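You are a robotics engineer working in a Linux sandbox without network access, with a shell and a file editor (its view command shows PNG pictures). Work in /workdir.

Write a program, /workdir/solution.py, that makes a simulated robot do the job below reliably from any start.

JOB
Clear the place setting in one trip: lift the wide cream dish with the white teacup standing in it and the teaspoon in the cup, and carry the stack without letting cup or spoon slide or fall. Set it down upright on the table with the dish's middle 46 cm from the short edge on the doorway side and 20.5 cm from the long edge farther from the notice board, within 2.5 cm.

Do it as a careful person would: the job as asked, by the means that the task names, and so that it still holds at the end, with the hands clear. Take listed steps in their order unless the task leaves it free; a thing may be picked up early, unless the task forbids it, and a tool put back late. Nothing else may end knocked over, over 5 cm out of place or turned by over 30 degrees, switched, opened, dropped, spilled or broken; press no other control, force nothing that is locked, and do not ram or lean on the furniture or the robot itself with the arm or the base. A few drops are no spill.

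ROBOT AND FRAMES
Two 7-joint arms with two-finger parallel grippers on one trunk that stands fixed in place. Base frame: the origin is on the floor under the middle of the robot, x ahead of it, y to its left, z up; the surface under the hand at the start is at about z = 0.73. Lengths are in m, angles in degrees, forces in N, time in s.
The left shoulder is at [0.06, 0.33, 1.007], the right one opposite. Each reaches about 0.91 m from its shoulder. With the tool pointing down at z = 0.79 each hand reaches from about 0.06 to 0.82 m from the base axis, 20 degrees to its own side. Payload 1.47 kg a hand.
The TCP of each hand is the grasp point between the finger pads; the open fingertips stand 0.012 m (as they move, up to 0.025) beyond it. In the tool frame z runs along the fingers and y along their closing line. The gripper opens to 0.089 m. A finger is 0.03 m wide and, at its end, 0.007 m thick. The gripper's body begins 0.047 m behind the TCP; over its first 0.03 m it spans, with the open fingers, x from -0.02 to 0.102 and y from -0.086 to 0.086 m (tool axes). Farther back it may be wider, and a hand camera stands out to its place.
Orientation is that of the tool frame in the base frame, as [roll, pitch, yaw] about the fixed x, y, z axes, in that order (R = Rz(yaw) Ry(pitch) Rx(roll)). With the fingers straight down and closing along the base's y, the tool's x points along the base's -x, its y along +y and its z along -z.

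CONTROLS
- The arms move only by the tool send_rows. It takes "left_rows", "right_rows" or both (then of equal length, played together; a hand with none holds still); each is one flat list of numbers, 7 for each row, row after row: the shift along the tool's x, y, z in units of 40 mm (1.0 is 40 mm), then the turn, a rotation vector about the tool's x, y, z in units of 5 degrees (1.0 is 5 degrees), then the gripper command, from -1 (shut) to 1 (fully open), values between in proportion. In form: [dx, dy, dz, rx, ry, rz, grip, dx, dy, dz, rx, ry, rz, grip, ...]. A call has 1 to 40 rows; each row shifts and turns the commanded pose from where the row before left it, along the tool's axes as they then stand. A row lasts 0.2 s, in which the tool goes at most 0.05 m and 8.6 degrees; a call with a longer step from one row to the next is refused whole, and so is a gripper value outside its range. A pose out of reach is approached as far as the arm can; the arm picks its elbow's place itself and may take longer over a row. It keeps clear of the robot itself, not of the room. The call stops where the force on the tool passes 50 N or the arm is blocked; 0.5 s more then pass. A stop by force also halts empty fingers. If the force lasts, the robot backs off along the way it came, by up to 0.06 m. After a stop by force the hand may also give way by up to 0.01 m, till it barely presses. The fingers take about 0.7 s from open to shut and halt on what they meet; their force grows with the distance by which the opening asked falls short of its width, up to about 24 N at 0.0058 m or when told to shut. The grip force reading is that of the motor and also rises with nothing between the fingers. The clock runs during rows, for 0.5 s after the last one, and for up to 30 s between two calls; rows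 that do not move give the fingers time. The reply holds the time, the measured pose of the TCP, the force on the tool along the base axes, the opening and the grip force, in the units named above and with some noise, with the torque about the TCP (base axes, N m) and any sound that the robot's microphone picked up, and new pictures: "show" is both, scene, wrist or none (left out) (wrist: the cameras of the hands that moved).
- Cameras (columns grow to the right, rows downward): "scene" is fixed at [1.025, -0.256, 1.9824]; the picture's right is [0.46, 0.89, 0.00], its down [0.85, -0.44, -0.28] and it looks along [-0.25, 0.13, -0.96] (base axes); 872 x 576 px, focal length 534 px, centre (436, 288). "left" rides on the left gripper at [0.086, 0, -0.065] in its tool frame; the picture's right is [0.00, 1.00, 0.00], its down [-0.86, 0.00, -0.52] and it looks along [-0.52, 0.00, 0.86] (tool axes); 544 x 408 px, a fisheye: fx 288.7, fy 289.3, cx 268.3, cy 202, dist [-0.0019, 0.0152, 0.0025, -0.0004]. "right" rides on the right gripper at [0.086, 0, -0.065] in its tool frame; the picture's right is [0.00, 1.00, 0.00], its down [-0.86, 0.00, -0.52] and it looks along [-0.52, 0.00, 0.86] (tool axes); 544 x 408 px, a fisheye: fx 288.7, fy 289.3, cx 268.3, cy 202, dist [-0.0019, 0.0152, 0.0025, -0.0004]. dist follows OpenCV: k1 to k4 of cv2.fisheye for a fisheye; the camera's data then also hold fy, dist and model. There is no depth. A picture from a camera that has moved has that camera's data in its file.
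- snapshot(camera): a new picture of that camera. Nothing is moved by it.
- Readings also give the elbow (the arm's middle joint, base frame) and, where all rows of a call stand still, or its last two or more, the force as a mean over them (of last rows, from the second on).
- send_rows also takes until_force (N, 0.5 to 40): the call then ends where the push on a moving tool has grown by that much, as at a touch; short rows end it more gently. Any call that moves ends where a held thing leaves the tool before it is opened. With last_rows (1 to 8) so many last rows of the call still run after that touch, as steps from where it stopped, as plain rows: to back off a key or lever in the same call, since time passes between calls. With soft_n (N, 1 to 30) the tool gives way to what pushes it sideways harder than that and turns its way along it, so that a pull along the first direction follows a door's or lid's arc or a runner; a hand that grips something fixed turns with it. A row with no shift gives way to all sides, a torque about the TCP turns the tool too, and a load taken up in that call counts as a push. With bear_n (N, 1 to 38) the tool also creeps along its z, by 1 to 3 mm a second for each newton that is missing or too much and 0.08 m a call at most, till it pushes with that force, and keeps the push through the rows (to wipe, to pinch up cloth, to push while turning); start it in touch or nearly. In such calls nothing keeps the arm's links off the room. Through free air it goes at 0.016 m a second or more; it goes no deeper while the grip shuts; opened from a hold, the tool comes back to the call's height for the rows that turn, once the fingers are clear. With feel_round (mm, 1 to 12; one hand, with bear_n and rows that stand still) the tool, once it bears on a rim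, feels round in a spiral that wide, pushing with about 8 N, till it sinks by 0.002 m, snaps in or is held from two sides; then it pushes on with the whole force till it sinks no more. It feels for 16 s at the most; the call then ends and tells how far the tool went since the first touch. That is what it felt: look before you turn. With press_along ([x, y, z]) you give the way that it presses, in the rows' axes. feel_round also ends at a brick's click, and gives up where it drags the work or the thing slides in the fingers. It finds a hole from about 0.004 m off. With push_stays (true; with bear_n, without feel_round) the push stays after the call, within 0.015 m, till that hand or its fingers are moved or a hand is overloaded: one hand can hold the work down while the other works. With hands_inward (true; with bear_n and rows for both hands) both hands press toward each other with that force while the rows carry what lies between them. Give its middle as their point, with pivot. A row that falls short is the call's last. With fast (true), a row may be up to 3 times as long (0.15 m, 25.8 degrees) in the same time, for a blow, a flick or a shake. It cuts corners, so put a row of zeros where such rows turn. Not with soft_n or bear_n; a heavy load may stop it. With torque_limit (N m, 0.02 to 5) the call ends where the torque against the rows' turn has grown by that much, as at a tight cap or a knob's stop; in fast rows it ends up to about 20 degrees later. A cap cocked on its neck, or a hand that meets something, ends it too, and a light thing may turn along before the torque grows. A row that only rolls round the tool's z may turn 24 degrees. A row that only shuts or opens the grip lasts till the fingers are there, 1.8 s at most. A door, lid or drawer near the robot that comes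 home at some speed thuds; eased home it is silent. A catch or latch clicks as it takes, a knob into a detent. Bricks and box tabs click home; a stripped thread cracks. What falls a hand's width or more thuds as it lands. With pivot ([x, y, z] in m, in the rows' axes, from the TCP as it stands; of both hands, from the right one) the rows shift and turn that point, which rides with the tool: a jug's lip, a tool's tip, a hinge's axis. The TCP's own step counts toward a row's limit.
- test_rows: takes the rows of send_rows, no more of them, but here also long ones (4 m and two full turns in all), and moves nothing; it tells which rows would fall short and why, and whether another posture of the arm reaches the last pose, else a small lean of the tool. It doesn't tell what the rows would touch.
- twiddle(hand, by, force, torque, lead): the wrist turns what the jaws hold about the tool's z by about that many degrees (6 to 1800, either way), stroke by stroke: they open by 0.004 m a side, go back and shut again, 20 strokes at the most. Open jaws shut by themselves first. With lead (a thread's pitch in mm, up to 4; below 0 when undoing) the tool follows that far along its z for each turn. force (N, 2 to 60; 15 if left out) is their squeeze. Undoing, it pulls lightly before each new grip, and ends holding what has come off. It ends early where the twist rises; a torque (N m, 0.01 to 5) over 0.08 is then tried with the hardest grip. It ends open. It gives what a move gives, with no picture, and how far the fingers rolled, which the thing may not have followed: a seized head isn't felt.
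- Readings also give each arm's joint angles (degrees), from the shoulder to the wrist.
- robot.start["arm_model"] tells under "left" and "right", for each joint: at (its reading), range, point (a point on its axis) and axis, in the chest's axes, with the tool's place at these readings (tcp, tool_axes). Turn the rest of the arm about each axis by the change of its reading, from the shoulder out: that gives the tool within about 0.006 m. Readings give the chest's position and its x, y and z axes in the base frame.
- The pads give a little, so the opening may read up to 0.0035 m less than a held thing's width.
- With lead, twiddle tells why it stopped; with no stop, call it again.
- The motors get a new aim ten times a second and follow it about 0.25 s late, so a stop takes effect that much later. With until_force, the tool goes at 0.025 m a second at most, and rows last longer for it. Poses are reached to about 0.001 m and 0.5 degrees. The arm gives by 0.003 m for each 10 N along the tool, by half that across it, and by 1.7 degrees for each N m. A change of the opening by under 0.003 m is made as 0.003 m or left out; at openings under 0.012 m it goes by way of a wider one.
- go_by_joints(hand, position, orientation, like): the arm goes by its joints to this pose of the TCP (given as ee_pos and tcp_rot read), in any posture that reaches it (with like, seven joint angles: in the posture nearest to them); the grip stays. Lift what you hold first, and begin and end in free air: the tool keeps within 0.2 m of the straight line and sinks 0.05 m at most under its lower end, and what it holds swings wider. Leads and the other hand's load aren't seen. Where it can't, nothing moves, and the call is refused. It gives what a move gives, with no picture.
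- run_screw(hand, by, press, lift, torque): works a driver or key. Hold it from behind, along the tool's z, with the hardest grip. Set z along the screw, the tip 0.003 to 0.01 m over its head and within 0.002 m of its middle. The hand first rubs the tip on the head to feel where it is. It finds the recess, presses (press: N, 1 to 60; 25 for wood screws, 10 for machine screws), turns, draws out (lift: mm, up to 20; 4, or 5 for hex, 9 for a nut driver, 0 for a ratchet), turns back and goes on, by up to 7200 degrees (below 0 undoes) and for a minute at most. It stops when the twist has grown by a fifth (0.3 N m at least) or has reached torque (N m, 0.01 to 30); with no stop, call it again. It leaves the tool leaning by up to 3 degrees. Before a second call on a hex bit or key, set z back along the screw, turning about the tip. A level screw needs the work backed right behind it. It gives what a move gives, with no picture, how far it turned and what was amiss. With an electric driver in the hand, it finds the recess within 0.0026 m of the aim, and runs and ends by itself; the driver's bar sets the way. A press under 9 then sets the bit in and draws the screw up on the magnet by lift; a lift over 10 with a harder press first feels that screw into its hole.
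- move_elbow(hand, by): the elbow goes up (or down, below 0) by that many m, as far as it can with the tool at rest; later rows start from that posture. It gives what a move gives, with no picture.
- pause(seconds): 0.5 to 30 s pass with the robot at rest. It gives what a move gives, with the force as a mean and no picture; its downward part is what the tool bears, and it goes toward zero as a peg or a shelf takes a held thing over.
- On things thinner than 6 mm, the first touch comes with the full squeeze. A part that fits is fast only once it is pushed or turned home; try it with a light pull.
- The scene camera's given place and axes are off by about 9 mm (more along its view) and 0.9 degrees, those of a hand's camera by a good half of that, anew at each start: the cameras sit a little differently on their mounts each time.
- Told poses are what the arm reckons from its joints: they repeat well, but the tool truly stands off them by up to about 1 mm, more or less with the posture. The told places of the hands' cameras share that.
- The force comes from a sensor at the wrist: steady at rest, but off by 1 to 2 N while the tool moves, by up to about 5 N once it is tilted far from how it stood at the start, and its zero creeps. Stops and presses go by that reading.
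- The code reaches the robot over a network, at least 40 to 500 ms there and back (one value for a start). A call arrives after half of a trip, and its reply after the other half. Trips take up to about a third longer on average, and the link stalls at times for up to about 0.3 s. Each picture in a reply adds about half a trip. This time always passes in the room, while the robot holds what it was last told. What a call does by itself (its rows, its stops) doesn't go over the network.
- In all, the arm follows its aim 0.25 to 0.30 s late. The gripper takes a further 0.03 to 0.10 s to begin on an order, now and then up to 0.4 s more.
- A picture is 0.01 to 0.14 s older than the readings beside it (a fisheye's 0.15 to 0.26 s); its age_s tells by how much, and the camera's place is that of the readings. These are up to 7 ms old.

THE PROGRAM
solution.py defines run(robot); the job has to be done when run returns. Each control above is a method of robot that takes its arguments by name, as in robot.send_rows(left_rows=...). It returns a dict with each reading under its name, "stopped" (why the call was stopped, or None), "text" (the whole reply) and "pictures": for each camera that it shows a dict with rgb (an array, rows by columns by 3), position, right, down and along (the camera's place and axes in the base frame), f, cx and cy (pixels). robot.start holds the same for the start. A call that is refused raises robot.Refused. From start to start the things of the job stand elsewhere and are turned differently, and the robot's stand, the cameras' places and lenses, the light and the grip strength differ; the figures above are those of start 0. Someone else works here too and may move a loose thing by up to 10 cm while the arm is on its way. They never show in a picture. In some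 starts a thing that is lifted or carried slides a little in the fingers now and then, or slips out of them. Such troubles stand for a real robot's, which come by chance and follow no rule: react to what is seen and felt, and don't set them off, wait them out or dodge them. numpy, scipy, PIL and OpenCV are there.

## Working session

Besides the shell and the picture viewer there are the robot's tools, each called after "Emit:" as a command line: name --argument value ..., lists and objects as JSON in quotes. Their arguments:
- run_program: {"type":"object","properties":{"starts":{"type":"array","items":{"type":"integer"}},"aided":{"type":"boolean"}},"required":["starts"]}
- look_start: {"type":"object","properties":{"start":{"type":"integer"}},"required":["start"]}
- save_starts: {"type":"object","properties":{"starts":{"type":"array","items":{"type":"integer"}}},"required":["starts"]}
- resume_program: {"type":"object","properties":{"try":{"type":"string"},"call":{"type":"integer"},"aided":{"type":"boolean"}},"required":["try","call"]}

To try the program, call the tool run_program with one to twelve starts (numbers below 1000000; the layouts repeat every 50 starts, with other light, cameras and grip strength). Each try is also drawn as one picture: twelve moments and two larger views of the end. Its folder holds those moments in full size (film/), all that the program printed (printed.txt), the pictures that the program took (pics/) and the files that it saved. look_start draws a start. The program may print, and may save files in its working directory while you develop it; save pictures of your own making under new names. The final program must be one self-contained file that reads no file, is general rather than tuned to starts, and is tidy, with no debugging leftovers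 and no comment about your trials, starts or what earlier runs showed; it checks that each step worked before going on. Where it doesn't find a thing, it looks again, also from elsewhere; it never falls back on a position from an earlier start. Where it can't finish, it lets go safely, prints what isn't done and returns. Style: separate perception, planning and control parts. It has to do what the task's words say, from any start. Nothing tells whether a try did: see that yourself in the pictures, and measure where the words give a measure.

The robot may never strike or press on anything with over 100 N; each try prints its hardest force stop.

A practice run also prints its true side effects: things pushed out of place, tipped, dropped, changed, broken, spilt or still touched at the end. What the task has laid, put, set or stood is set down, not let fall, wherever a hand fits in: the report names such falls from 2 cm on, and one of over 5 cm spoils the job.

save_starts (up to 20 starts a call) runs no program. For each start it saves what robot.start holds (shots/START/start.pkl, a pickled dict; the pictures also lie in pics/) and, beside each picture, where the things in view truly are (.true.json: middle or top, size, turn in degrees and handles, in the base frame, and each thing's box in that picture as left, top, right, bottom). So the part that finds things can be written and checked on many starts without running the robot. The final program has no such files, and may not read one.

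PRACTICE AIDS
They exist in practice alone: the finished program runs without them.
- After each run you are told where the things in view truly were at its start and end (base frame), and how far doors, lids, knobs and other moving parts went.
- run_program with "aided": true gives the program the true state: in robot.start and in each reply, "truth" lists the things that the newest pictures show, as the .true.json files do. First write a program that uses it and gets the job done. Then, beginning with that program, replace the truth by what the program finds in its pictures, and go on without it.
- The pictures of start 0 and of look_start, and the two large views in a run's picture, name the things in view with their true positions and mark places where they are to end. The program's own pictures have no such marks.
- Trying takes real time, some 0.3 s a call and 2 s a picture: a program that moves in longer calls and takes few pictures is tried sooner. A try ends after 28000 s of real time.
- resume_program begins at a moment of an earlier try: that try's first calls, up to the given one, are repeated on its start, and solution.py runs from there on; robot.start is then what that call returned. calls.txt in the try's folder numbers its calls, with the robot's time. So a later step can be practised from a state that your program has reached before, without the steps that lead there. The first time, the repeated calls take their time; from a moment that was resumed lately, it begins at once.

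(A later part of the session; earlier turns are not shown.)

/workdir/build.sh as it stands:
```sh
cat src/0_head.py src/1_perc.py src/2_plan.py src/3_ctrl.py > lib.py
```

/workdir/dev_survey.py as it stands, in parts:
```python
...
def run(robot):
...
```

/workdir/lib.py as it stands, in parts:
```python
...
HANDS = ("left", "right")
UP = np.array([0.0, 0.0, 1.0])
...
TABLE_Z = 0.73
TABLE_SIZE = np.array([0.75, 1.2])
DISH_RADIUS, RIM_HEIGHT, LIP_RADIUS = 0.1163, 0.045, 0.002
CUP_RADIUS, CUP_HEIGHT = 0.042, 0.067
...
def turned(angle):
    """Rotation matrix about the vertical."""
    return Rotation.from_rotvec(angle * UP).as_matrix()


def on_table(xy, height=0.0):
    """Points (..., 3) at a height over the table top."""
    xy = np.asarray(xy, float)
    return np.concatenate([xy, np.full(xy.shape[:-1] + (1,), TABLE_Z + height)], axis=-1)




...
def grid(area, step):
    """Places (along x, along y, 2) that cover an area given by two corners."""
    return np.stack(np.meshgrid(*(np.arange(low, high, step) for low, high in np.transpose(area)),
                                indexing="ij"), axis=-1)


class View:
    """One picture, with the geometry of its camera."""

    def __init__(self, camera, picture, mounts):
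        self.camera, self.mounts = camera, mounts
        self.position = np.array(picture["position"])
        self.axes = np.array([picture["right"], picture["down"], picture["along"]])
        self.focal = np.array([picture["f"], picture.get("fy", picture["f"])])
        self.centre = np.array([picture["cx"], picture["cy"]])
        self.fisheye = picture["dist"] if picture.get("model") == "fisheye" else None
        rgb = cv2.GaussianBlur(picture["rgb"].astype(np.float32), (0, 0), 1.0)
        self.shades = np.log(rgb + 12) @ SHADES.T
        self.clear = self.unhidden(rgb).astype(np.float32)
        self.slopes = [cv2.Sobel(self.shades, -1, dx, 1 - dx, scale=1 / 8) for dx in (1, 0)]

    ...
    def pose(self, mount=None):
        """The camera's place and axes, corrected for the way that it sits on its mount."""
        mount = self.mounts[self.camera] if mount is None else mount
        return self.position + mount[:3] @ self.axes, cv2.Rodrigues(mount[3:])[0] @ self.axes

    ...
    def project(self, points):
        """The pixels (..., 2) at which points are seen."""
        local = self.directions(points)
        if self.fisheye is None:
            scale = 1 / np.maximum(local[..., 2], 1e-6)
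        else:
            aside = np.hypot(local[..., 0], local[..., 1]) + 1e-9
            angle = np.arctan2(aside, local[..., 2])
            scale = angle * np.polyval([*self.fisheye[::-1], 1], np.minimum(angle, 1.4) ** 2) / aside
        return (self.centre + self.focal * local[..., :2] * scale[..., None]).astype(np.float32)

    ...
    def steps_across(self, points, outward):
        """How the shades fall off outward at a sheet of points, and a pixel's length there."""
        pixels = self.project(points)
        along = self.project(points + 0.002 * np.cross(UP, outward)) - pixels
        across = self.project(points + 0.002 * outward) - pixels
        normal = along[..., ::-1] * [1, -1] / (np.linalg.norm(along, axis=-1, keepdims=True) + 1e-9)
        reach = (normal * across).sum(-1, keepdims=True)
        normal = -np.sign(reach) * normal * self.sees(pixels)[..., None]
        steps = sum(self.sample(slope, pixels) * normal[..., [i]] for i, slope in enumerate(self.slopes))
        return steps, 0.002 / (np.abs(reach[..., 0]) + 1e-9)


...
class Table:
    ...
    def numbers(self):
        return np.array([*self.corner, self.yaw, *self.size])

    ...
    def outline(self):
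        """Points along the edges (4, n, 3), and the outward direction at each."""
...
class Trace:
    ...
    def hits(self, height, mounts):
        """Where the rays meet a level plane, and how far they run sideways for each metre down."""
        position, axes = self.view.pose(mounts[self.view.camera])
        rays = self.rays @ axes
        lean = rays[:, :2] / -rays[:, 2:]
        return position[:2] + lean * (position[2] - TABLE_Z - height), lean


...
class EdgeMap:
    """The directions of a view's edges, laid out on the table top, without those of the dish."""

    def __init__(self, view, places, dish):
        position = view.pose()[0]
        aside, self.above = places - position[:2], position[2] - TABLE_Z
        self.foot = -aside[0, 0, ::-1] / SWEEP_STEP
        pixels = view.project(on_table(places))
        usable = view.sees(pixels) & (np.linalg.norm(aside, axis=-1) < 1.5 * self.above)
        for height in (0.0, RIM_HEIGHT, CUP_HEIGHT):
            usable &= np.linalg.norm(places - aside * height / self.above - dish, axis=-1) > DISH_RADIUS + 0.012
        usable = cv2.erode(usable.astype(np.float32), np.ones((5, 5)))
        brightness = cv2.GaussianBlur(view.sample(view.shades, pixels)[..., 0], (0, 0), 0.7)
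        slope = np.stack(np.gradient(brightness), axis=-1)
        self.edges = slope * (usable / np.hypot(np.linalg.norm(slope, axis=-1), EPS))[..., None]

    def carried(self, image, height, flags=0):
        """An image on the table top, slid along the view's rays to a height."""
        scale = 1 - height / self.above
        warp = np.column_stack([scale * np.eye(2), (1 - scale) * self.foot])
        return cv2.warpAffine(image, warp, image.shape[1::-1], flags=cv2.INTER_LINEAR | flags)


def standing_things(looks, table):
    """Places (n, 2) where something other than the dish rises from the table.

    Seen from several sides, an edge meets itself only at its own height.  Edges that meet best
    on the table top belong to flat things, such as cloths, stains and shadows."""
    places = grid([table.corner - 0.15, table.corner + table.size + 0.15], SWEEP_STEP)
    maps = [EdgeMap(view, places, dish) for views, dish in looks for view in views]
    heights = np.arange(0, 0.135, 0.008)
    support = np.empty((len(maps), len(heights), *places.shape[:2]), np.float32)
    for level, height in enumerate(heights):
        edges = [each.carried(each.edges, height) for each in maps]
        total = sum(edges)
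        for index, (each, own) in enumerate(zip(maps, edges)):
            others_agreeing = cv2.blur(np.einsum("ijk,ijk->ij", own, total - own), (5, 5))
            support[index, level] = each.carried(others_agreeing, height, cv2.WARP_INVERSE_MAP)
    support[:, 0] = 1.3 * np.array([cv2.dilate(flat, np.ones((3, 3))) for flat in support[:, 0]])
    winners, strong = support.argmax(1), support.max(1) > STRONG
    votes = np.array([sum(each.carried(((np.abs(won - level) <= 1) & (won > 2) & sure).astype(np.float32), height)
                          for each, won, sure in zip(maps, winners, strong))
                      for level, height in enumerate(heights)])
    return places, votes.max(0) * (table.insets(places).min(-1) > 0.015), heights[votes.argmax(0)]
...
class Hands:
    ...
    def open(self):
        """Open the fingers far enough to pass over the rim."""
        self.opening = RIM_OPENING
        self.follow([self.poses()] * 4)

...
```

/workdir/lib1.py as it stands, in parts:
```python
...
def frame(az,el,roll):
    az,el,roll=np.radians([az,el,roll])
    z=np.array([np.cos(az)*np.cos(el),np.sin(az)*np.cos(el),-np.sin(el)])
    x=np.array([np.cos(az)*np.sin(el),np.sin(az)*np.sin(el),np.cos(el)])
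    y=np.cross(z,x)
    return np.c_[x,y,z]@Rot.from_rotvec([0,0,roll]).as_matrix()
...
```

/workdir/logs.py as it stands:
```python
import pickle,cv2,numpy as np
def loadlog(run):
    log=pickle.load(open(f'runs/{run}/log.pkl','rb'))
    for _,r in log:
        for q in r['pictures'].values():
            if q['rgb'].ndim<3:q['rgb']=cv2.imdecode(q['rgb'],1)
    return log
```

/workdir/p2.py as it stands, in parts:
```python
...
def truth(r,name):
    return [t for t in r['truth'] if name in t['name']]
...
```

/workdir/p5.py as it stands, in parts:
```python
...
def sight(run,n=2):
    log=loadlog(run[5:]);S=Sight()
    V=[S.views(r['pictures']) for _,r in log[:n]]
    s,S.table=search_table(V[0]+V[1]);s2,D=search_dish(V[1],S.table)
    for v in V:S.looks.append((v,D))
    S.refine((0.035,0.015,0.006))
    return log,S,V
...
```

View /workdir/v/a.png

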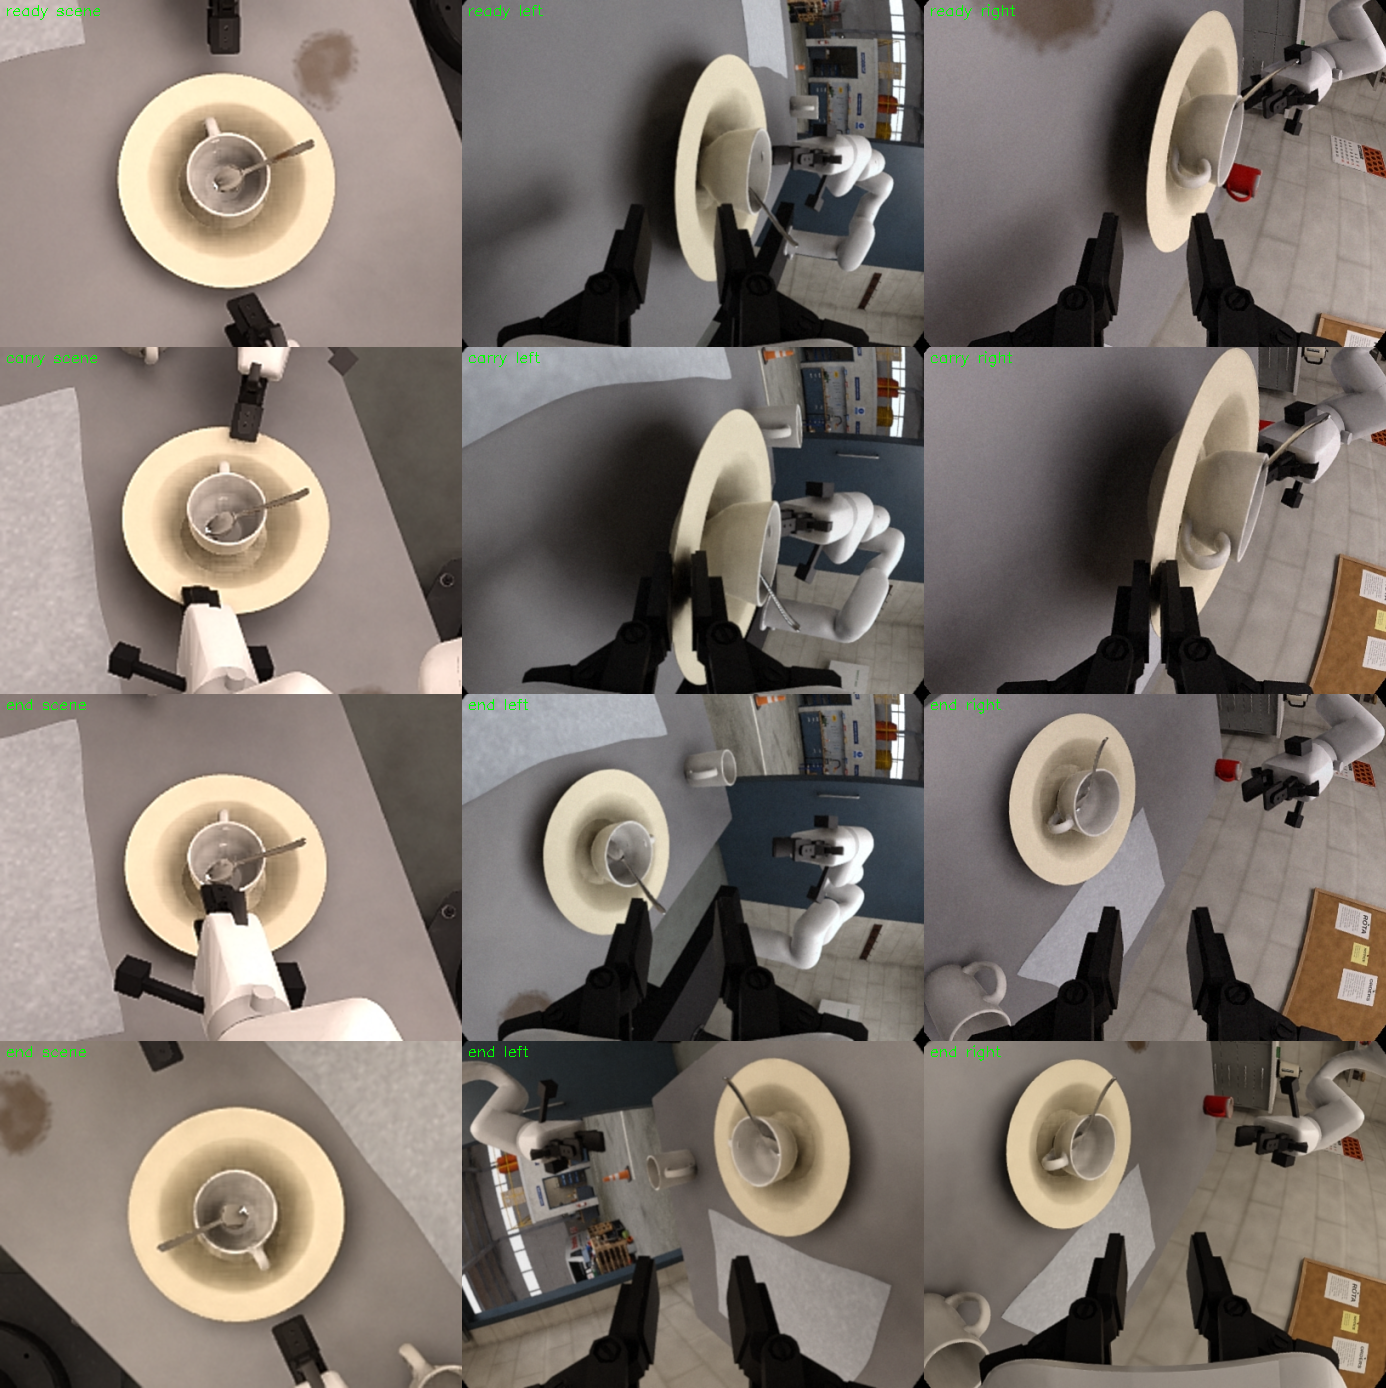

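```bash
cd /workdir && cat > src/1_perc.py <<'E'


# ======================================================================================
# Perception
# ======================================================================================

# How far each camera may sit from its told place: shift along, and turn about, its own axes.
MOUNT_PLAY = {"scene": np.array([0.007, 0.007, 0.012, 0.011, 0.011, 0.011]),
              "left": np.array([0.004, 0.004, 0.007, 0.006, 0.006, 0.006]),
              "right": np.array([0.004, 0.004, 0.007, 0.006, 0.006, 0.006])}
SIZE_PLAY = 0.003                 # of the table's sides
WORK_AREA = np.array([[0.1, -0.9], [1.3, 0.9]])

# From log RGB to brightness, yellowness and redness; exposure and colour cast only shift these.
SHADES = np.array([[1 / 3, 1 / 3, 1 / 3], [1, 1, -2], [2, -2, 0]], np.float32)
CREAM = np.array([0.6, 0.8, 0.0], np.float32)    # how the dish differs from the table
WHITE = np.array([0.0, -1.0, 0.0], np.float32)   # how the cup differs from the dish
LEAST_EDGE = 0.012                # change of shade per pixel
SWEEP_STEP = 0.003


def circle(count):
    """Level unit vectors (count, 3), evenly all round."""
    angles = np.linspace(0, 2 * np.pi, count, endpoint=False)
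    return np.column_stack([np.cos(angles), np.sin(angles), np.zeros(count)])


def grid(area, step):
    """Places (along x, along y, 2) that cover an area given by two corners."""
    lines = (np.arange(low, high, step) for low, high in np.transpose(area))
    return np.stack(np.meshgrid(*lines, indexing="ij"), axis=-1)


def perpendicular(vectors):
    """Unit vectors at right angles to vectors in a picture."""
    return vectors[..., ::-1] * [1, -1] / (np.linalg.norm(vectors, axis=-1, keepdims=True) + 1e-9)


def sample(image, pixels):
    """An image's values at a sheet of pixels (rows, columns, 2); zero outside the image."""
    return cv2.remap(image, pixels.astype(np.float32), None, cv2.INTER_LINEAR)


class View:
    """One picture, with the geometry of its camera."""

    def __init__(self, camera, picture, mounts):
        self.camera, self.mounts = camera, mounts
        self.position = np.array(picture["position"])
        self.axes = np.array([picture["right"], picture["down"], picture["along"]])
        self.focal = np.array([picture["f"], picture.get("fy", picture["f"])])
        self.centre = np.array([picture["cx"], picture["cy"]])
        self.fisheye = picture["dist"] if picture.get("model") == "fisheye" else None
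        rgb = cv2.GaussianBlur(picture["rgb"].astype(np.float32), (0, 0), 1.0)
        self.shades = np.log(rgb + 12) @ SHADES.T
        self.slopes = [cv2.Sobel(self.shades, -1, dx, 1 - dx, scale=1 / 8) for dx in (1, 0)]
        self.clear = 1 - cv2.dilate(self.hidden(rgb.max(axis=2)), np.ones((9, 9)))

    def hidden(self, value):
        """The pixels of a hand's camera that show its black fingers, the hand or nothing."""
        if self.camera not in HANDS:
            return np.zeros_like(value)
        dark = value < 0.36 * np.percentile(value, 70)
        dark[:len(dark) // 2] = False
        blobs = cv2.connectedComponents(dark.astype(np.uint8))[1]
        fingers = dark & np.isin(blobs, blobs[-len(dark) // 6:])
        return (np.maximum.accumulate(fingers, axis=0) | (value < 8)).astype(np.float32)

    def pose(self, mounts=None):
        """The camera's place and axes, corrected for the way that it sits on its mount."""
        mount = (mounts or self.mounts)[self.camera]
        return self.position + mount[:3] @ self.axes, cv2.Rodrigues(mount[3:])[0] @ self.axes

    def rays(self, points):
        """Points in the camera's own frame."""
        position, axes = self.pose()
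        return (points - position) @ axes.T

    def project(self, points):
        """The pixels (..., 2) at which points are seen."""
        rays = self.rays(points)
        if self.fisheye is None:
            scale = 1 / np.maximum(rays[..., 2], 1e-6)
        else:
            aside = np.hypot(rays[..., 0], rays[..., 1]) + 1e-9
            angle = np.arctan2(aside, rays[..., 2])
            scale = angle * np.polyval([*self.fisheye[::-1], 1], np.minimum(angle, 1.4) ** 2) / aside
        return self.centre + self.focal * rays[..., :2] * scale[..., None]

    def sees(self, pixels):
        return (sample(self.clear, pixels) > 0.99).astype(np.float32)

    def laid_out(self, places, height):
        """The shades at a sheet of places on a level plane, and which of them are in sight."""
        pixels = self.project(on_table(places, height))
        return sample(self.shades, pixels), self.sees(pixels)

    def steps_across(self, points, outward):
        """How the shades fall off outward at a sheet of points, and a pixel's length there."""
        nudge, pixels = 0.002, self.project(points)
        normal = perpendicular(self.project(points + nudge * np.cross(UP, outward)) - pixels)
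        stride = (normal * (self.project(points + nudge * outward) - pixels)).sum(-1)
        inward = normal * (-np.sign(stride) * self.sees(pixels))[..., None]
        steps = sum(sample(slope, pixels) * inward[..., [i]] for i, slope in enumerate(self.slopes))
        return steps, nudge / (np.abs(stride) + 1e-9)


@dataclass(frozen=True)
class Table:
    corner: np.ndarray     # the near right one
    yaw: float
    size: np.ndarray

    def place(self, from_long_edge, from_short_edge):
        return self.corner + turned(self.yaw)[:2, :2] @ [from_long_edge, from_short_edge]

    def insets(self, xy):
        """How far places lie inside the near, right, far and left edges (..., 4)."""
        local = (xy - self.corner) @ turned(self.yaw)[:2, :2]
        return np.concatenate([local, self.size - local], axis=-1)

    def edges(self):
        """For the same four edges: points along it, and the outward direction at each."""
        axes = turned(self.yaw)[:, :2].T
        along, zero = np.linspace(0.02, 0.98, 60), np.zeros(60)
        shares = np.transpose([[zero, along], [along, zero], [zero + 1, along], [along, zero + 1]], (0, 2, 1))
        points = on_table(self.corner) + (shares * self.size) @ axes
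        return zip(points, np.broadcast_to(np.concatenate([-axes, axes])[:, None], points.shape))


@dataclass(frozen=True)
class Trace:
    """Rays, in a camera's frame, to the points that were found on an outline."""
    view: View
    rays: np.ndarray
    blur: np.ndarray       # how far off each point may be

    @classmethod
    def near(cls, view, points, outward, reach, shade=None):
        """The sharpest edge within reach of an expected outline; with a shade inside, if given."""
        offsets = np.linspace(-reach, reach, 41)
        strip = points[:, None] + offsets[:, None] * outward[:, None]
        steps, pixel = view.steps_across(strip, outward[:, None])
        steps = cv2.blur(steps, (1, 3))
        strength = np.linalg.norm(steps, axis=-1) if shade is None else steps @ shade / 2
        best = strength.argmax(1)
        rows = np.flatnonzero((strength.max(1) > LEAST_EDGE) & (best > 0) & (best < len(offsets) - 1))
        return cls(view, view.rays(strip[rows, best[rows]]), np.hypot(pixel[rows, best[rows]], 0.001))

    @classmethod
    def of_rim(cls, view, dish, lift, reach):
        outward = circle(RIM_POINTS)
        return cls.near(view, on_table(dish, RIM_HEIGHT + lift) + DISH_RADIUS * outward, outward, reach, CREAM)

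    def hits(self, height, mounts):
        """Where the rays meet a level plane, and how far they run sideways for each metre down."""
        position, axes = self.view.pose(mounts)
        rays = self.rays @ axes
        lean = rays[:, :2] / -rays[:, 2:]
        return position[:2] + lean * (position[2] - TABLE_Z - height), lean

    def rim_misses(self, dish, lift, mounts=None):
        """How far, in blurs, the rays pass outside the rounded lip of a dish at this place."""
        places, lean = self.hits(RIM_HEIGHT + lift, mounts)
        radius = np.linalg.norm(places - dish, axis=1)
        slant = np.hypot(1, (lean * (places - dish)).sum(1) / radius)
        return (radius - DISH_RADIUS + LIP_RADIUS * (1 - slant)) / self.blur

    def edge_misses(self, table, side, mounts):
        """How far, in blurs, the rays fall inside one of the table's edges."""
        return table.insets(self.hits(0.0, mounts)[0])[:, side] / self.blur


RIM_POINTS = 72


def tempered(misses, reach):
    """Misses for a least-squares fit: wild ones count for little, and neighbours not in full."""
    misses = np.concatenate(misses)
    return 0.4 * misses / np.hypot(1, misses * 0.004 / reach)


def search_table(views):
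    """The rectangle of the table's size whose sides lie best on edges, or None."""
    step, best, table = 0.006, LEAST_TABLE, None
    deep, wide = np.round(TABLE_SIZE / step).astype(int)
    for yaw in np.radians(range(-9, 10, 3)):
        places = grid(WORK_AREA, step) @ turned(yaw)[:2, :2].T
        edges = np.zeros((2, *places.shape[:2]), np.float32)
        for view in views:
            shades, seen = view.laid_out(places, 0.0)
            for axis, window in enumerate([(5, 1), (1, 5)]):
                slope = np.linalg.norm(cv2.blur(np.gradient(shades, axis=axis), window), axis=-1)
                edge = np.minimum(slope / 0.04, 1) ** 2 * cv2.erode(seen, None)
                edges[axis] += cv2.dilate(edge, np.ones((5, 5))) / len(views)
        long = cv2.boxFilter(edges[0], -1, (wide, 1), anchor=(0, 0))[:, :-wide]
        short = cv2.boxFilter(edges[1], -1, (1, deep), anchor=(0, 0))[:-deep]
        scores = cv2.blur(long[:-deep] + long[deep:] + short[:, :-wide] + short[:, wide:], (3, 3)) / 4
        if scores.max() > best:
            best = scores.max()
            table = Table(places[np.unravel_index(scores.argmax(), scores.shape)], yaw, TABLE_SIZE)
    return table
LEAST_TABLE=0.4

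def ring_scores(views, area, height, radius, shade):
    """Places in an area, and how much more of a shade lies inside a circle round each than outside."""
    step = radius / 24
    places = grid(area, step)
    distance = np.hypot(*np.mgrid[-30:31, -30:31])
    bands = [(np.abs(distance - middle) < 2.4).astype(np.float32) for middle in (21, 27)]
    scores = 0
    for view in views:
        shades, seen = view.laid_out(places, height)
        shares = [cv2.filter2D(seen, -1, band / band.sum()) for band in bands]
        inner, outer = (cv2.filter2D(shades @ shade * seen, -1, band / band.sum()) / np.maximum(share, 0.01)
                        for band, share in zip(bands, shares))
        scores = scores + np.clip(inner - outer, 0, 0.8) * np.minimum(*shares) ** 2
    return places.reshape(-1, 2), scores.ravel()


def search_dish(views, table, lift):
    """Roughly where on or over the table the cream dish is."""
    places, scores = ring_scores(views, WORK_AREA, RIM_HEIGHT + lift, DISH_RADIUS, CREAM)
    return places[np.argmax(scores * (table.insets(places).min(-1) > 0.02))]


def rim_is_there(views, dish, lift):
    """Whether two cameras each see a good part of a rim at this place."""
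    shares = [np.sum(np.abs(Trace.of_rim(view, dish, lift, 0.012).rim_misses(dish, lift)) < 2.5) / RIM_POINTS
              for view in views]
    return sorted(shares)


def find_dish(views, table, lift=0.0):
    """The middle of the dish, or None."""
    dish = search_dish(views, table, lift)
    for reach in (0.02, 0.008):
        traces = [Trace.of_rim(view, dish, lift, reach) for view in views]
        if sum(len(trace.rays) for trace in traces) < RIM_POINTS / 2:
            return None
        dish = least_squares(lambda at: tempered([trace.rim_misses(at, lift) for trace in traces], reach),
                             dish, x_scale=0.005).x
    return dish, rim_is_there(views, dish, lift)


def find_cup(views, dish):
    """The middle of the cup's opening, if it stands upright in the dish, or None."""
    places, scores = ring_scores(views, [dish - 0.12, dish + 0.12], CUP_HEIGHT, CUP_RADIUS, WHITE)
    scores = scores * (np.linalg.norm(places - dish, axis=1) < DISH_RADIUS / 2)
    return places[scores.argmax()], scores.max(), scores[np.linalg.norm(places-places[scores.argmax()],axis=1)>0.025].max()


def spoon_in(views, cup):
    """Whether a thin handle leans out over the cup's rim, at any bearing and likely slope."""
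    outward, along = circle(120)[:, None], np.linspace(0.012, 0.05, 12)[:, None]
    best = 0.0
    for slope, raised in product(np.radians(range(35, 61, 5)), (0.002, 0.006)):
        line = (on_table(cup, CUP_HEIGHT + raised) + CUP_RADIUS * outward
                + along * (np.cos(slope) * outward + np.sin(slope) * UP))
        contrasts = []
        for view in views:
            pixels = view.project(line)
            aside = perpendicular(np.gradient(pixels, axis=1)) * view.focal * 0.008
            aside /= np.linalg.norm(view.rays(line), axis=-1, keepdims=True)
            one, other = (sample(view.shades, pixels + side * aside) - sample(view.shades, pixels) for side in (1, -1))
            standing_out = np.sqrt(np.clip((one * other).sum(-1), 0, 0.1))
            contrasts.append((standing_out * view.sees(pixels)).mean(1))
        best = np.maximum(best, np.sort(contrasts, axis=0)[-2])
    return best


class EdgeMap:
    """The directions of a view's edges, laid out on the table top, without those of the dish."""

    def __init__(self, view, places, dish):
        position = view.pose()[0]
        aside, self.above = places - position[:2], position[2] - TABLE_Z
        self.foot = -aside[0, 0, ::-1] / SWEEP_STEP
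        shades, usable = view.laid_out(places, 0.0)
        usable *= np.linalg.norm(aside, axis=-1) < OBL * self.above
        for height in (0.0, RIM_HEIGHT, CUP_HEIGHT):
            usable *= np.linalg.norm(places - aside * height / self.above - dish, axis=-1) > DISH_RADIUS + 0.012
        slope = np.stack(np.gradient(cv2.GaussianBlur(shades[..., 0], (0, 0), 0.7)), axis=-1)
        weight = cv2.erode(usable, np.ones((5, 5))) / np.hypot(np.linalg.norm(slope, axis=-1), 0.025)
        self.edges = slope * weight[..., None]

    def raised(self, image, height, flags=0):
        """An image on the table top, slid along the view's rays to a height."""
        scale = 1 - height / self.above
        warp = np.column_stack([scale * np.eye(2), (1 - scale) * self.foot])
        return cv2.warpAffine(image, warp, image.shape[1::-1], flags=cv2.INTER_LINEAR | flags)

    def lowered(self, image, height):
        return self.raised(image, height, cv2.WARP_INVERSE_MAP)
OBL=1.5

def standing_things(sightings, table):
    """Places (n, 2) where something other than the dish rises from the table.

    Seen from several sides, an edge meets itself only at its own height.  Edges that meet best
    on the table top belong to flat things, such as cloths, stains and shadows."""
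    places = grid([table.corner - 0.15, table.corner + table.size + 0.15], SWEEP_STEP)
    maps = [EdgeMap(view, places, dish) for view, dish in sightings]
    heights = np.arange(0, 0.135, 0.008)
    support = np.empty((len(maps), len(heights), *places.shape[:2]), np.float32)
    for level, height in enumerate(heights):
        edges = [each.raised(each.edges, height) for each in maps]
        total = sum(edges)
        for index, (each, own) in enumerate(zip(maps, edges)):
            others_agreeing = cv2.blur(np.einsum("ijk,ijk->ij", own, total - own), (5, 5))
            support[index, level] = each.lowered(others_agreeing, height)
    support[:, 0] = [1.3 * cv2.dilate(flat, None) for flat in support[:, 0]]
    levels = support.argmax(1) * (support.max(1) > 0.7)
    votes = [sum(each.raised((np.abs(found - level) <= 1).astype(np.float32), heights[level])
                 for each, found in zip(maps, levels)) for level in range(4, len(heights))]
    standing = cv2.erode(np.max(votes, axis=0), None) > 2.5
    return places[standing & (table.insets(places).min(-1) > 0.015)]


class Sight:
    """Fits the table, the dish and the cameras' mounts together to all that was seen."""

    def __init__(self):
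        self.mounts = {camera: np.zeros(6) for camera in MOUNT_PLAY}
        self.table = None
        self.looks = []    # (views, where the dish stood in them)

    def views(self, pictures):
        return [View(camera, picture, self.mounts) for camera, picture in pictures.items()]

    def refine(self, reach):
        """One round of tracing the outlines near where they are expected, and fitting to them."""
        edges = [(side, Trace.near(view, *edge, reach)) for side, edge in enumerate(self.table.edges())
                 for views, _ in self.looks for view in views]
        rims = [(index, Trace.of_rim(view, dish, 0.0, reach))
                for index, (views, dish) in enumerate(self.looks) for view in views]
        play = np.concatenate(list(MOUNT_PLAY.values()))

        def unpack(numbers):
            mounts, corner, yaw, size, dishes = np.split(numbers, len(play) + np.array([0, 2, 3, 5]))
            return dict(zip(MOUNT_PLAY, mounts.reshape(-1, 6))), Table(corner, yaw[0], size), dishes.reshape(-1, 2)

        def misses(numbers):
            mounts, table, dishes = unpack(numbers)
            outlines = ([trace.edge_misses(table, side, mounts) for side, trace in edges]
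                        + [trace.rim_misses(dishes[index], 0.0, mounts) for index, trace in rims])
            return np.concatenate([tempered(outlines, reach), numbers[:len(play)] / play,
                                   (table.size - TABLE_SIZE) / SIZE_PLAY])

        guess = np.concatenate([*self.mounts.values(), self.table.corner, [self.table.yaw], self.table.size,
                                *(dish for _, dish in self.looks)])
        mounts, self.table, dishes = unpack(least_squares(misses, guess, x_scale=0.005, max_nfev=5).x)
        self.mounts.update(mounts)
        self.looks = [(views, dish) for (views, _), dish in zip(self.looks, dishes)]
E
sh build.sh
cat > p7.py <<'E'
from p2 import *
def one(run):
    log=loadlog(run[5:]);S=Sight()
    V=[S.views(r['pictures']) for _,r in log]
    S.table=search_table(V[0]+V[1])
    S.looks=[(v,search_dish(v,S.table,0)) for v in V[:2]]
    for r in(0.035,0.015,0.006):S.refine(r)
    S.looks.append((V[2],find_dish(V[2],S.table)[0]))
    for r in(0.015,0.006):S.refine(r)
    out=[]
    for (tag,r),v in zip(log,V):
        d=np.array(truth(r,'bowl')[0]['centre']);lift=0
        if tag in('lifted','carry'):lift=np.mean([r[h+'_ee_pos'][2]-z0[h] for h in HANDS])
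        if tag=='shut':z0={h:r[h+'_ee_pos'][2] for h in HANDS}
        D,sh=find_dish(v,S.table,lift)
        wrong=max(rim_is_there(v,D+o,lift)[-2] for o in([0.03,0],[0,0.03],[-0.03,0],[0,-0.03],[0.3,-0.3]))
        row=[*(D-d[:2])*1e3,sh[-2],wrong]
        if tag in('survey','hover','end'):
            c,s,s2=find_cup(v,D);sp=spoon_in(v,c);k=sp.argmax();far=np.abs((np.arange(120)-k+60)%120-60)>8
            row+=[*(c-D)*1e3,s,s2,sp.max(),sp[far].max(),k*3]
        out.append((tag,row))
    return out
if __name__=='__main__':
    np.set_printoptions(suppress=True,linewidth=200)
    R=Pool(2).map(one,sorted(glob.glob('runs/01[34]_*')))
    for tag in dict.fromkeys(t for t,_ in R[0]):
        E=np.array([r for o in R for t,r in o if t==tag]);print(tag.ljust(7),'min',E.min(0).round(2));print(' '*7,'max',E.max(0).round(2))
E
time python p7.py
```

```text
start   min [-1.71 -1.92  0.93  0.1 ]
        max [1.86 2.1  1.   0.17]
survey  min [ -1.58  -2.22   0.93   0.1   -2.75  -1.     0.31   0.07   0.08   0.03 177.  ]
        max [  1.85   1.46   1.     0.18   0.75   0.75   0.54   0.19   0.29   0.22 279.  ]
hover   min [ -1.39  -2.9    0.93   0.1   -1.    -1.     0.47   0.12   0.25   0.05 180.  ]
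        max [  1.77   0.94   1.     0.14   2.5    2.5    0.66   0.21   0.32   0.24 273.  ]
low     min [-1.32 -2.81  0.92  0.11]
        max [1.77 1.24 0.96 0.15]
ready   min [-1.29 -2.06  0.42  0.1 ]
        max [2.17 1.41 0.82 0.19]
shut    min [-1.31 -2.16  0.07  0.06]
        max [2.27 1.71 0.53 0.18]
lifted  min [-1.29 -1.51  0.07  0.07]
        max [2.89 1.57 0.51 0.21]
carry   min [-1.23 -1.88  0.07  0.06]
        max [3.08 1.59 0.57 0.18]
out     min [-1.4  -2.85  0.47  0.11]
        max [2.34 2.31 0.78 0.22]
end     min [ -1.58  -3.09   0.92   0.1   -1.     0.75   0.46   0.11   0.27   0.05 156.  ]
        max [  1.85   0.93   1.     0.17   0.75   2.5    0.65   0.17   0.32   0.23 177.  ]
real	0m57.676s
user	1m34.234s
sys	0m3.528s
```

```bash
cd /workdir && python - <<'E'
s=open('src/1_perc.py').read()
s=s.replace("np.linspace(0.012, 0.05, 12)","np.linspace(0.012, 0.054, 12)")
s=s.replace("contrasts.append((standing_out * view.sees(pixels)).mean(1))","contrasts.append(np.percentile(standing_out * view.sees(pixels), 25, axis=1))")
open('src/1_perc.py','w').write(s)
s=open('p7.py').read()
s=s.replace("wrong=max(rim_is_there(v,D+o,lift)[-2]","wrong=max(sum(rim_is_there(v,D+o,lift))").replace("sh[-2],wrong]","sum(sh),wrong]")
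open('p7.py','w').write(s)
E
sh build.sh; python p7.py; cat > p8.py <<'E'
from p2 import *
def mugpts(c,yaw):
    a=np.radians(yaw);u=np.array([np.cos(a),np.sin(a)]);b=np.array(c[:2])-0.019*u
    return np.vstack([b+0.039*circle(40)[:,:2],[b+u*k for k in (0.045,0.05,0.06,0.07,0.077)]]),b
def one(run):
    log=loadlog(run[5:]);S=Sight()
    V=[S.views(r['pictures']) for _,r in log]
    S.table=search_table(sum(V,[]))
    S.looks=[(v,search_dish(v,S.table,0)) for v in V]
    for r in(0.035,0.015,0.006):S.refine(r)
    tab=np.array(truth(log[1][1],'table')[0]['top'][:2]);d=np.array(truth(log[0][1],'bowl')[0]['centre'][:2])
    out=run[5:].ljust(13)+'g%s d%s'%(((S.table.place(.205,.46)-tab-[-.17,-.14])*1e3).round(),[((x-d)*1e3).round().tolist() for _,x in S.looks])
    (w,wb),(r,rb)=mugpts(tab+[-0.155,-0.42],82),mugpts(d+[0.35,0.282],-90)
    for lib.OBL in(1.5,2.2):
        P=standing_things([(v,x) for i,(vs,x) in enumerate(S.looks) for v in vs if v.camera!='scene' or i==2],S.table)
        far=cKDTree(np.vstack([w,r,wb+0.015*circle(8)[:,:2],rb+0.015*circle(8)[:,:2]])).query(P)[0]
        T=cKDTree(P)
        out+=' | n%d ghost %.0f miss %.0f tip %.0f red %.0f'%(len(P),far.max()*1e3,T.query(w)[0].max()*1e3,T.query(w[-1])[0]*1e3,T.query(r)[0].max()*1e3)
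    return out
if __name__=='__main__':
    print('\n'.join(Pool(2).map(one,sorted(glob.glob('runs/017_*')))))
E
python p8.py
```

```text
start   min [-1.71 -1.92  2.46  0.32]
        max [1.86 2.1  3.   0.51]
survey  min [ -1.58  -2.22   1.93   0.25  -2.75  -1.     0.31   0.07   0.04   0.01 177.  ]
        max [  1.85   1.46   3.     0.51   0.75   0.75   0.54   0.19   0.3    0.09 213.  ]
hover   min [ -1.39  -2.9    2.68   0.31  -1.    -1.     0.47   0.12   0.18   0.01 180.  ]
        max [  1.77   0.94   3.     0.46   2.5    2.5    0.66   0.21   0.32   0.17 273.  ]
low     min [-1.32 -2.81  2.67  0.33]
        max [1.77 1.24 2.92 0.49]
ready   min [-1.29 -2.06  1.82  0.25]
        max [2.17 1.41 2.39 0.54]
shut    min [-1.31 -2.16  1.1   0.25]
        max [2.27 1.71 1.6  0.5 ]
lifted  min [-1.29 -1.51  1.08  0.25]
        max [2.89 1.57 1.81 0.54]
carry   min [-1.23 -1.88  1.1   0.25]
        max [3.08 1.59 1.99 0.61]
out     min [-1.4  -2.85  1.9   0.36]
        max [2.34 2.31 2.33 0.62]
end     min [ -1.58  -3.09   2.68   0.32  -1.     0.75   0.46   0.11   0.25   0.01 156.  ]
        max [  1.85   0.93   3.     0.46   0.75   2.5    0.65   0.17   0.32   0.18 177.  ]
017_start114 g[-1.  0.] d[[-0.0, 1.0], [-1.0, 1.0], [-1.0, 1.0]] | n543 ghost 13 miss 9 tip 1 red 1053 | n776 ghost 15 miss 2 tip 1 red 1050
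017_start51  g[-2.  3.] d[[-1.0, 4.0], [-1.0, 3.0], [-1.0, 4.0]] | n379 ghost 16 miss 11 tip 1 red 922 | n625 ghost 133 miss 4 tip 1 red 108
017_start52  g[-1.  1.] d[[-0.0, 0.0], [-1.0, 0.0], [-1.0, 0.0]] | n551 ghost 22 miss 2 tip 0 red 135 | n576 ghost 22 miss 2 tip 0 red 135
017_start53  g[ 1. -1.] d[[3.0, -1.0], [2.0, -3.0], [3.0, -2.0]] | n495 ghost 15 miss 5 tip 1 red 981 | n664 ghost 17 miss 4 tip 1 red 82
017_start55  g[-0.  0.] d[[0.0, -1.0], [-0.0, -1.0], [-0.0, -1.0]] | n524 ghost 14 miss 2 tip 1 red 986 | n804 ghost 16 miss 2 tip 1 red 64
017_start56  g[-0.  2.] d[[1.0, 3.0], [-0.0, 2.0], [1.0, 2.0]] | n386 ghost 15 miss 4 tip 4 red 998 | n599 ghost 16 miss 4 tip 1 red 993
017_start57  g[1. 0.] d[[3.0, -0.0], [2.0, -1.0], [2.0, -1.0]] | n492 ghost 13 miss 2 tip 1 red 991 | n600 ghost 468 miss 2 tip 1 red 122
017_start58  g[-0.  1.] d[[-0.0, 1.0], [-0.0, 1.0], [0.0, 1.0]] | n587 ghost 13 miss 2 tip 1 red 946 | n802 ghost 15 miss 2 tip 1 red 944
017_start61  g[-1. -2.] d[[-0.0, -2.0], [-1.0, -3.0], [-1.0, -3.0]] | n592 ghost 15 miss 2 tip 2 red 49 | n1059 ghost 189 miss 2 tip 2 red 48
017_start63  g[-2. -2.] d[[-2.0, -1.0], [-2.0, -1.0], [-2.0, -1.0]] | n540 ghost 14 miss 4 tip 2 red 906 | n670 ghost 14 miss 2 tip 1 red 904
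017_start65  g[-2. -1.] d[[-2.0, -2.0], [-3.0, -3.0], [-2.0, -2.0]] | n622 ghost 15 miss 3 tip 3 red 101 | n705 ghost 16 miss 2 tip 1 red 98
017_start67  g[-2.  3.] d[[-2.0, 2.0], [-2.0, 2.0], [-2.0, 2.0]] | n331 ghost 14 miss 5 tip 1 red 995 | n743 ghost 113 miss 3 tip 1 red 71
```

```bash
cd /workdir && tail -n 5 runs/016_start4/trace.txt | cut -c1-700; echo; tail -n 4 runs/016_start6/trace.txt | cut -c1-700; tail -4 runs/016_start4/calls.txt; grep -h -o "\[[\"'].*" runs/01[456]*/trace.txt | cut -c1-260 | sed 's/[0-9.]\+/N/g' | sort | uniq -c | sort -rn | head
```

```text
go       t65.9 | l F[-0.4, 0.0, 0.0] w0.0092 g22 | r F[-0.2, -0.4, -0.7] w0.0100 g22 | ta  [0.531, -0.138, 0.752] -112 0| cup [0.526, -0.149, 0.767] -112 0| spo [0.502, -0.126, 0.791] -22 43 stopped in row 13 (right hand): the force on the tool changed by as much as was asked; the commanded pose now lies on the row's line, as far along as the tool got ["stopped in row 13 (right hand): the force on the tool changed by as much as was asked; the commanded pose now lies on the row's line, as far along as the tool got"]
go       t67.0 | l F[-1.1, 1.0, 3.0] w0.0092 g22 | r F[-2.7, -1.7, 0.9] w0.0100 g22 | ta  [0.531, -0.137, 0.753] -112 0| cup [0.527, -0.149, 0.767] -112 0| spo [0.502, -0.126, 0.791] -22 43  
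go       t68.1 | l F[-1.3, 1.3, 4.6] w0.0092 g22 | r F[-2.6, -1.1, 3.2] w0.0100 g21 | ta  [0.531, -0.137, 0.752] -112 0| cup [0.527, -0.149, 0.767] -112 0| spo [0.502, -0.126, 0.791] -22 43  
eased    t71.0 | l F[-3.8, -10.3, 3.0] w0.0088 g22 | r F[7.2, 11.2, 0.1] w0.0096 g22 | ta  [0.531, -0.138, 0.752] -112 0| cup [0.526, -0.149, 0.767] -112 0| spo [0.502, -0.126, 0.791] -22 43  
open     t73.4 | l F[0.0, -0.7, -0.6] w0.0332 g0 | r F[-0.1, 0.0, 0.3] w0.0328 g0 | ta  [0.531, -0.138, 0.752] -112 0| cup [0.526, -0.149, 0.767] -112 0| spo [0.502, -0.126, 0.791] -22 43  

go       t66.0 | l F[1.6, -0.9, -0.9] w0.0097 g28 | r F[-3.9, 0.0, 3.3] w0.0084 g28 | ta  [0.585, -0.186, 0.754] -112 1| cup [0.581, -0.198, 0.768] -112 1| spo [0.55, -0.173, 0.795] -20 47  
go       t67.1 | l F[2.4, -1.1, 1.3] w0.0099 g28 | r F[-3.8, -0.1, 7.2] w0.0080 g28 | ta  [0.585, -0.186, 0.753] -111 1| cup [0.581, -0.198, 0.768] -111 1| spo [0.551, -0.173, 0.795] -20 47  
eased    t70.1 | l F[-4.9, -7.8, 0.3] w0.0099 g28 | r F[6.2, 9.4, 4.7] w0.0076 g28 | ta  [0.586, -0.187, 0.753] -112 1| cup [0.581, -0.198, 0.768] -112 1| spo [0.551, -0.173, 0.794] -21 47  
open     t72.5 | l F[0.2, -1.6, -0.9] w0.0332 g0 | r F[-0.4, 0.4, 1.7] w0.0328 g0 | ta  [0.586, -0.186, 0.752] -112 0| cup [0.581, -0.198, 0.767] -112 0| spo [0.551, -0.173, 0.794] -21 48  
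30 70.2 s send_rows
31 71.0 s send_rows
32 73.4 s send_rows
33 75.5 s send_rows
     10 ["stopped in row N (right hand): the force on the tool changed by as much as was asked; the commanded pose now lies on the row's line, as far along as the tool got"]
      3 ["stopped in row N (left hand): the force on the tool changed by as much as was asked; the commanded pose now lies on the row's line, as far along as the tool got"]
```

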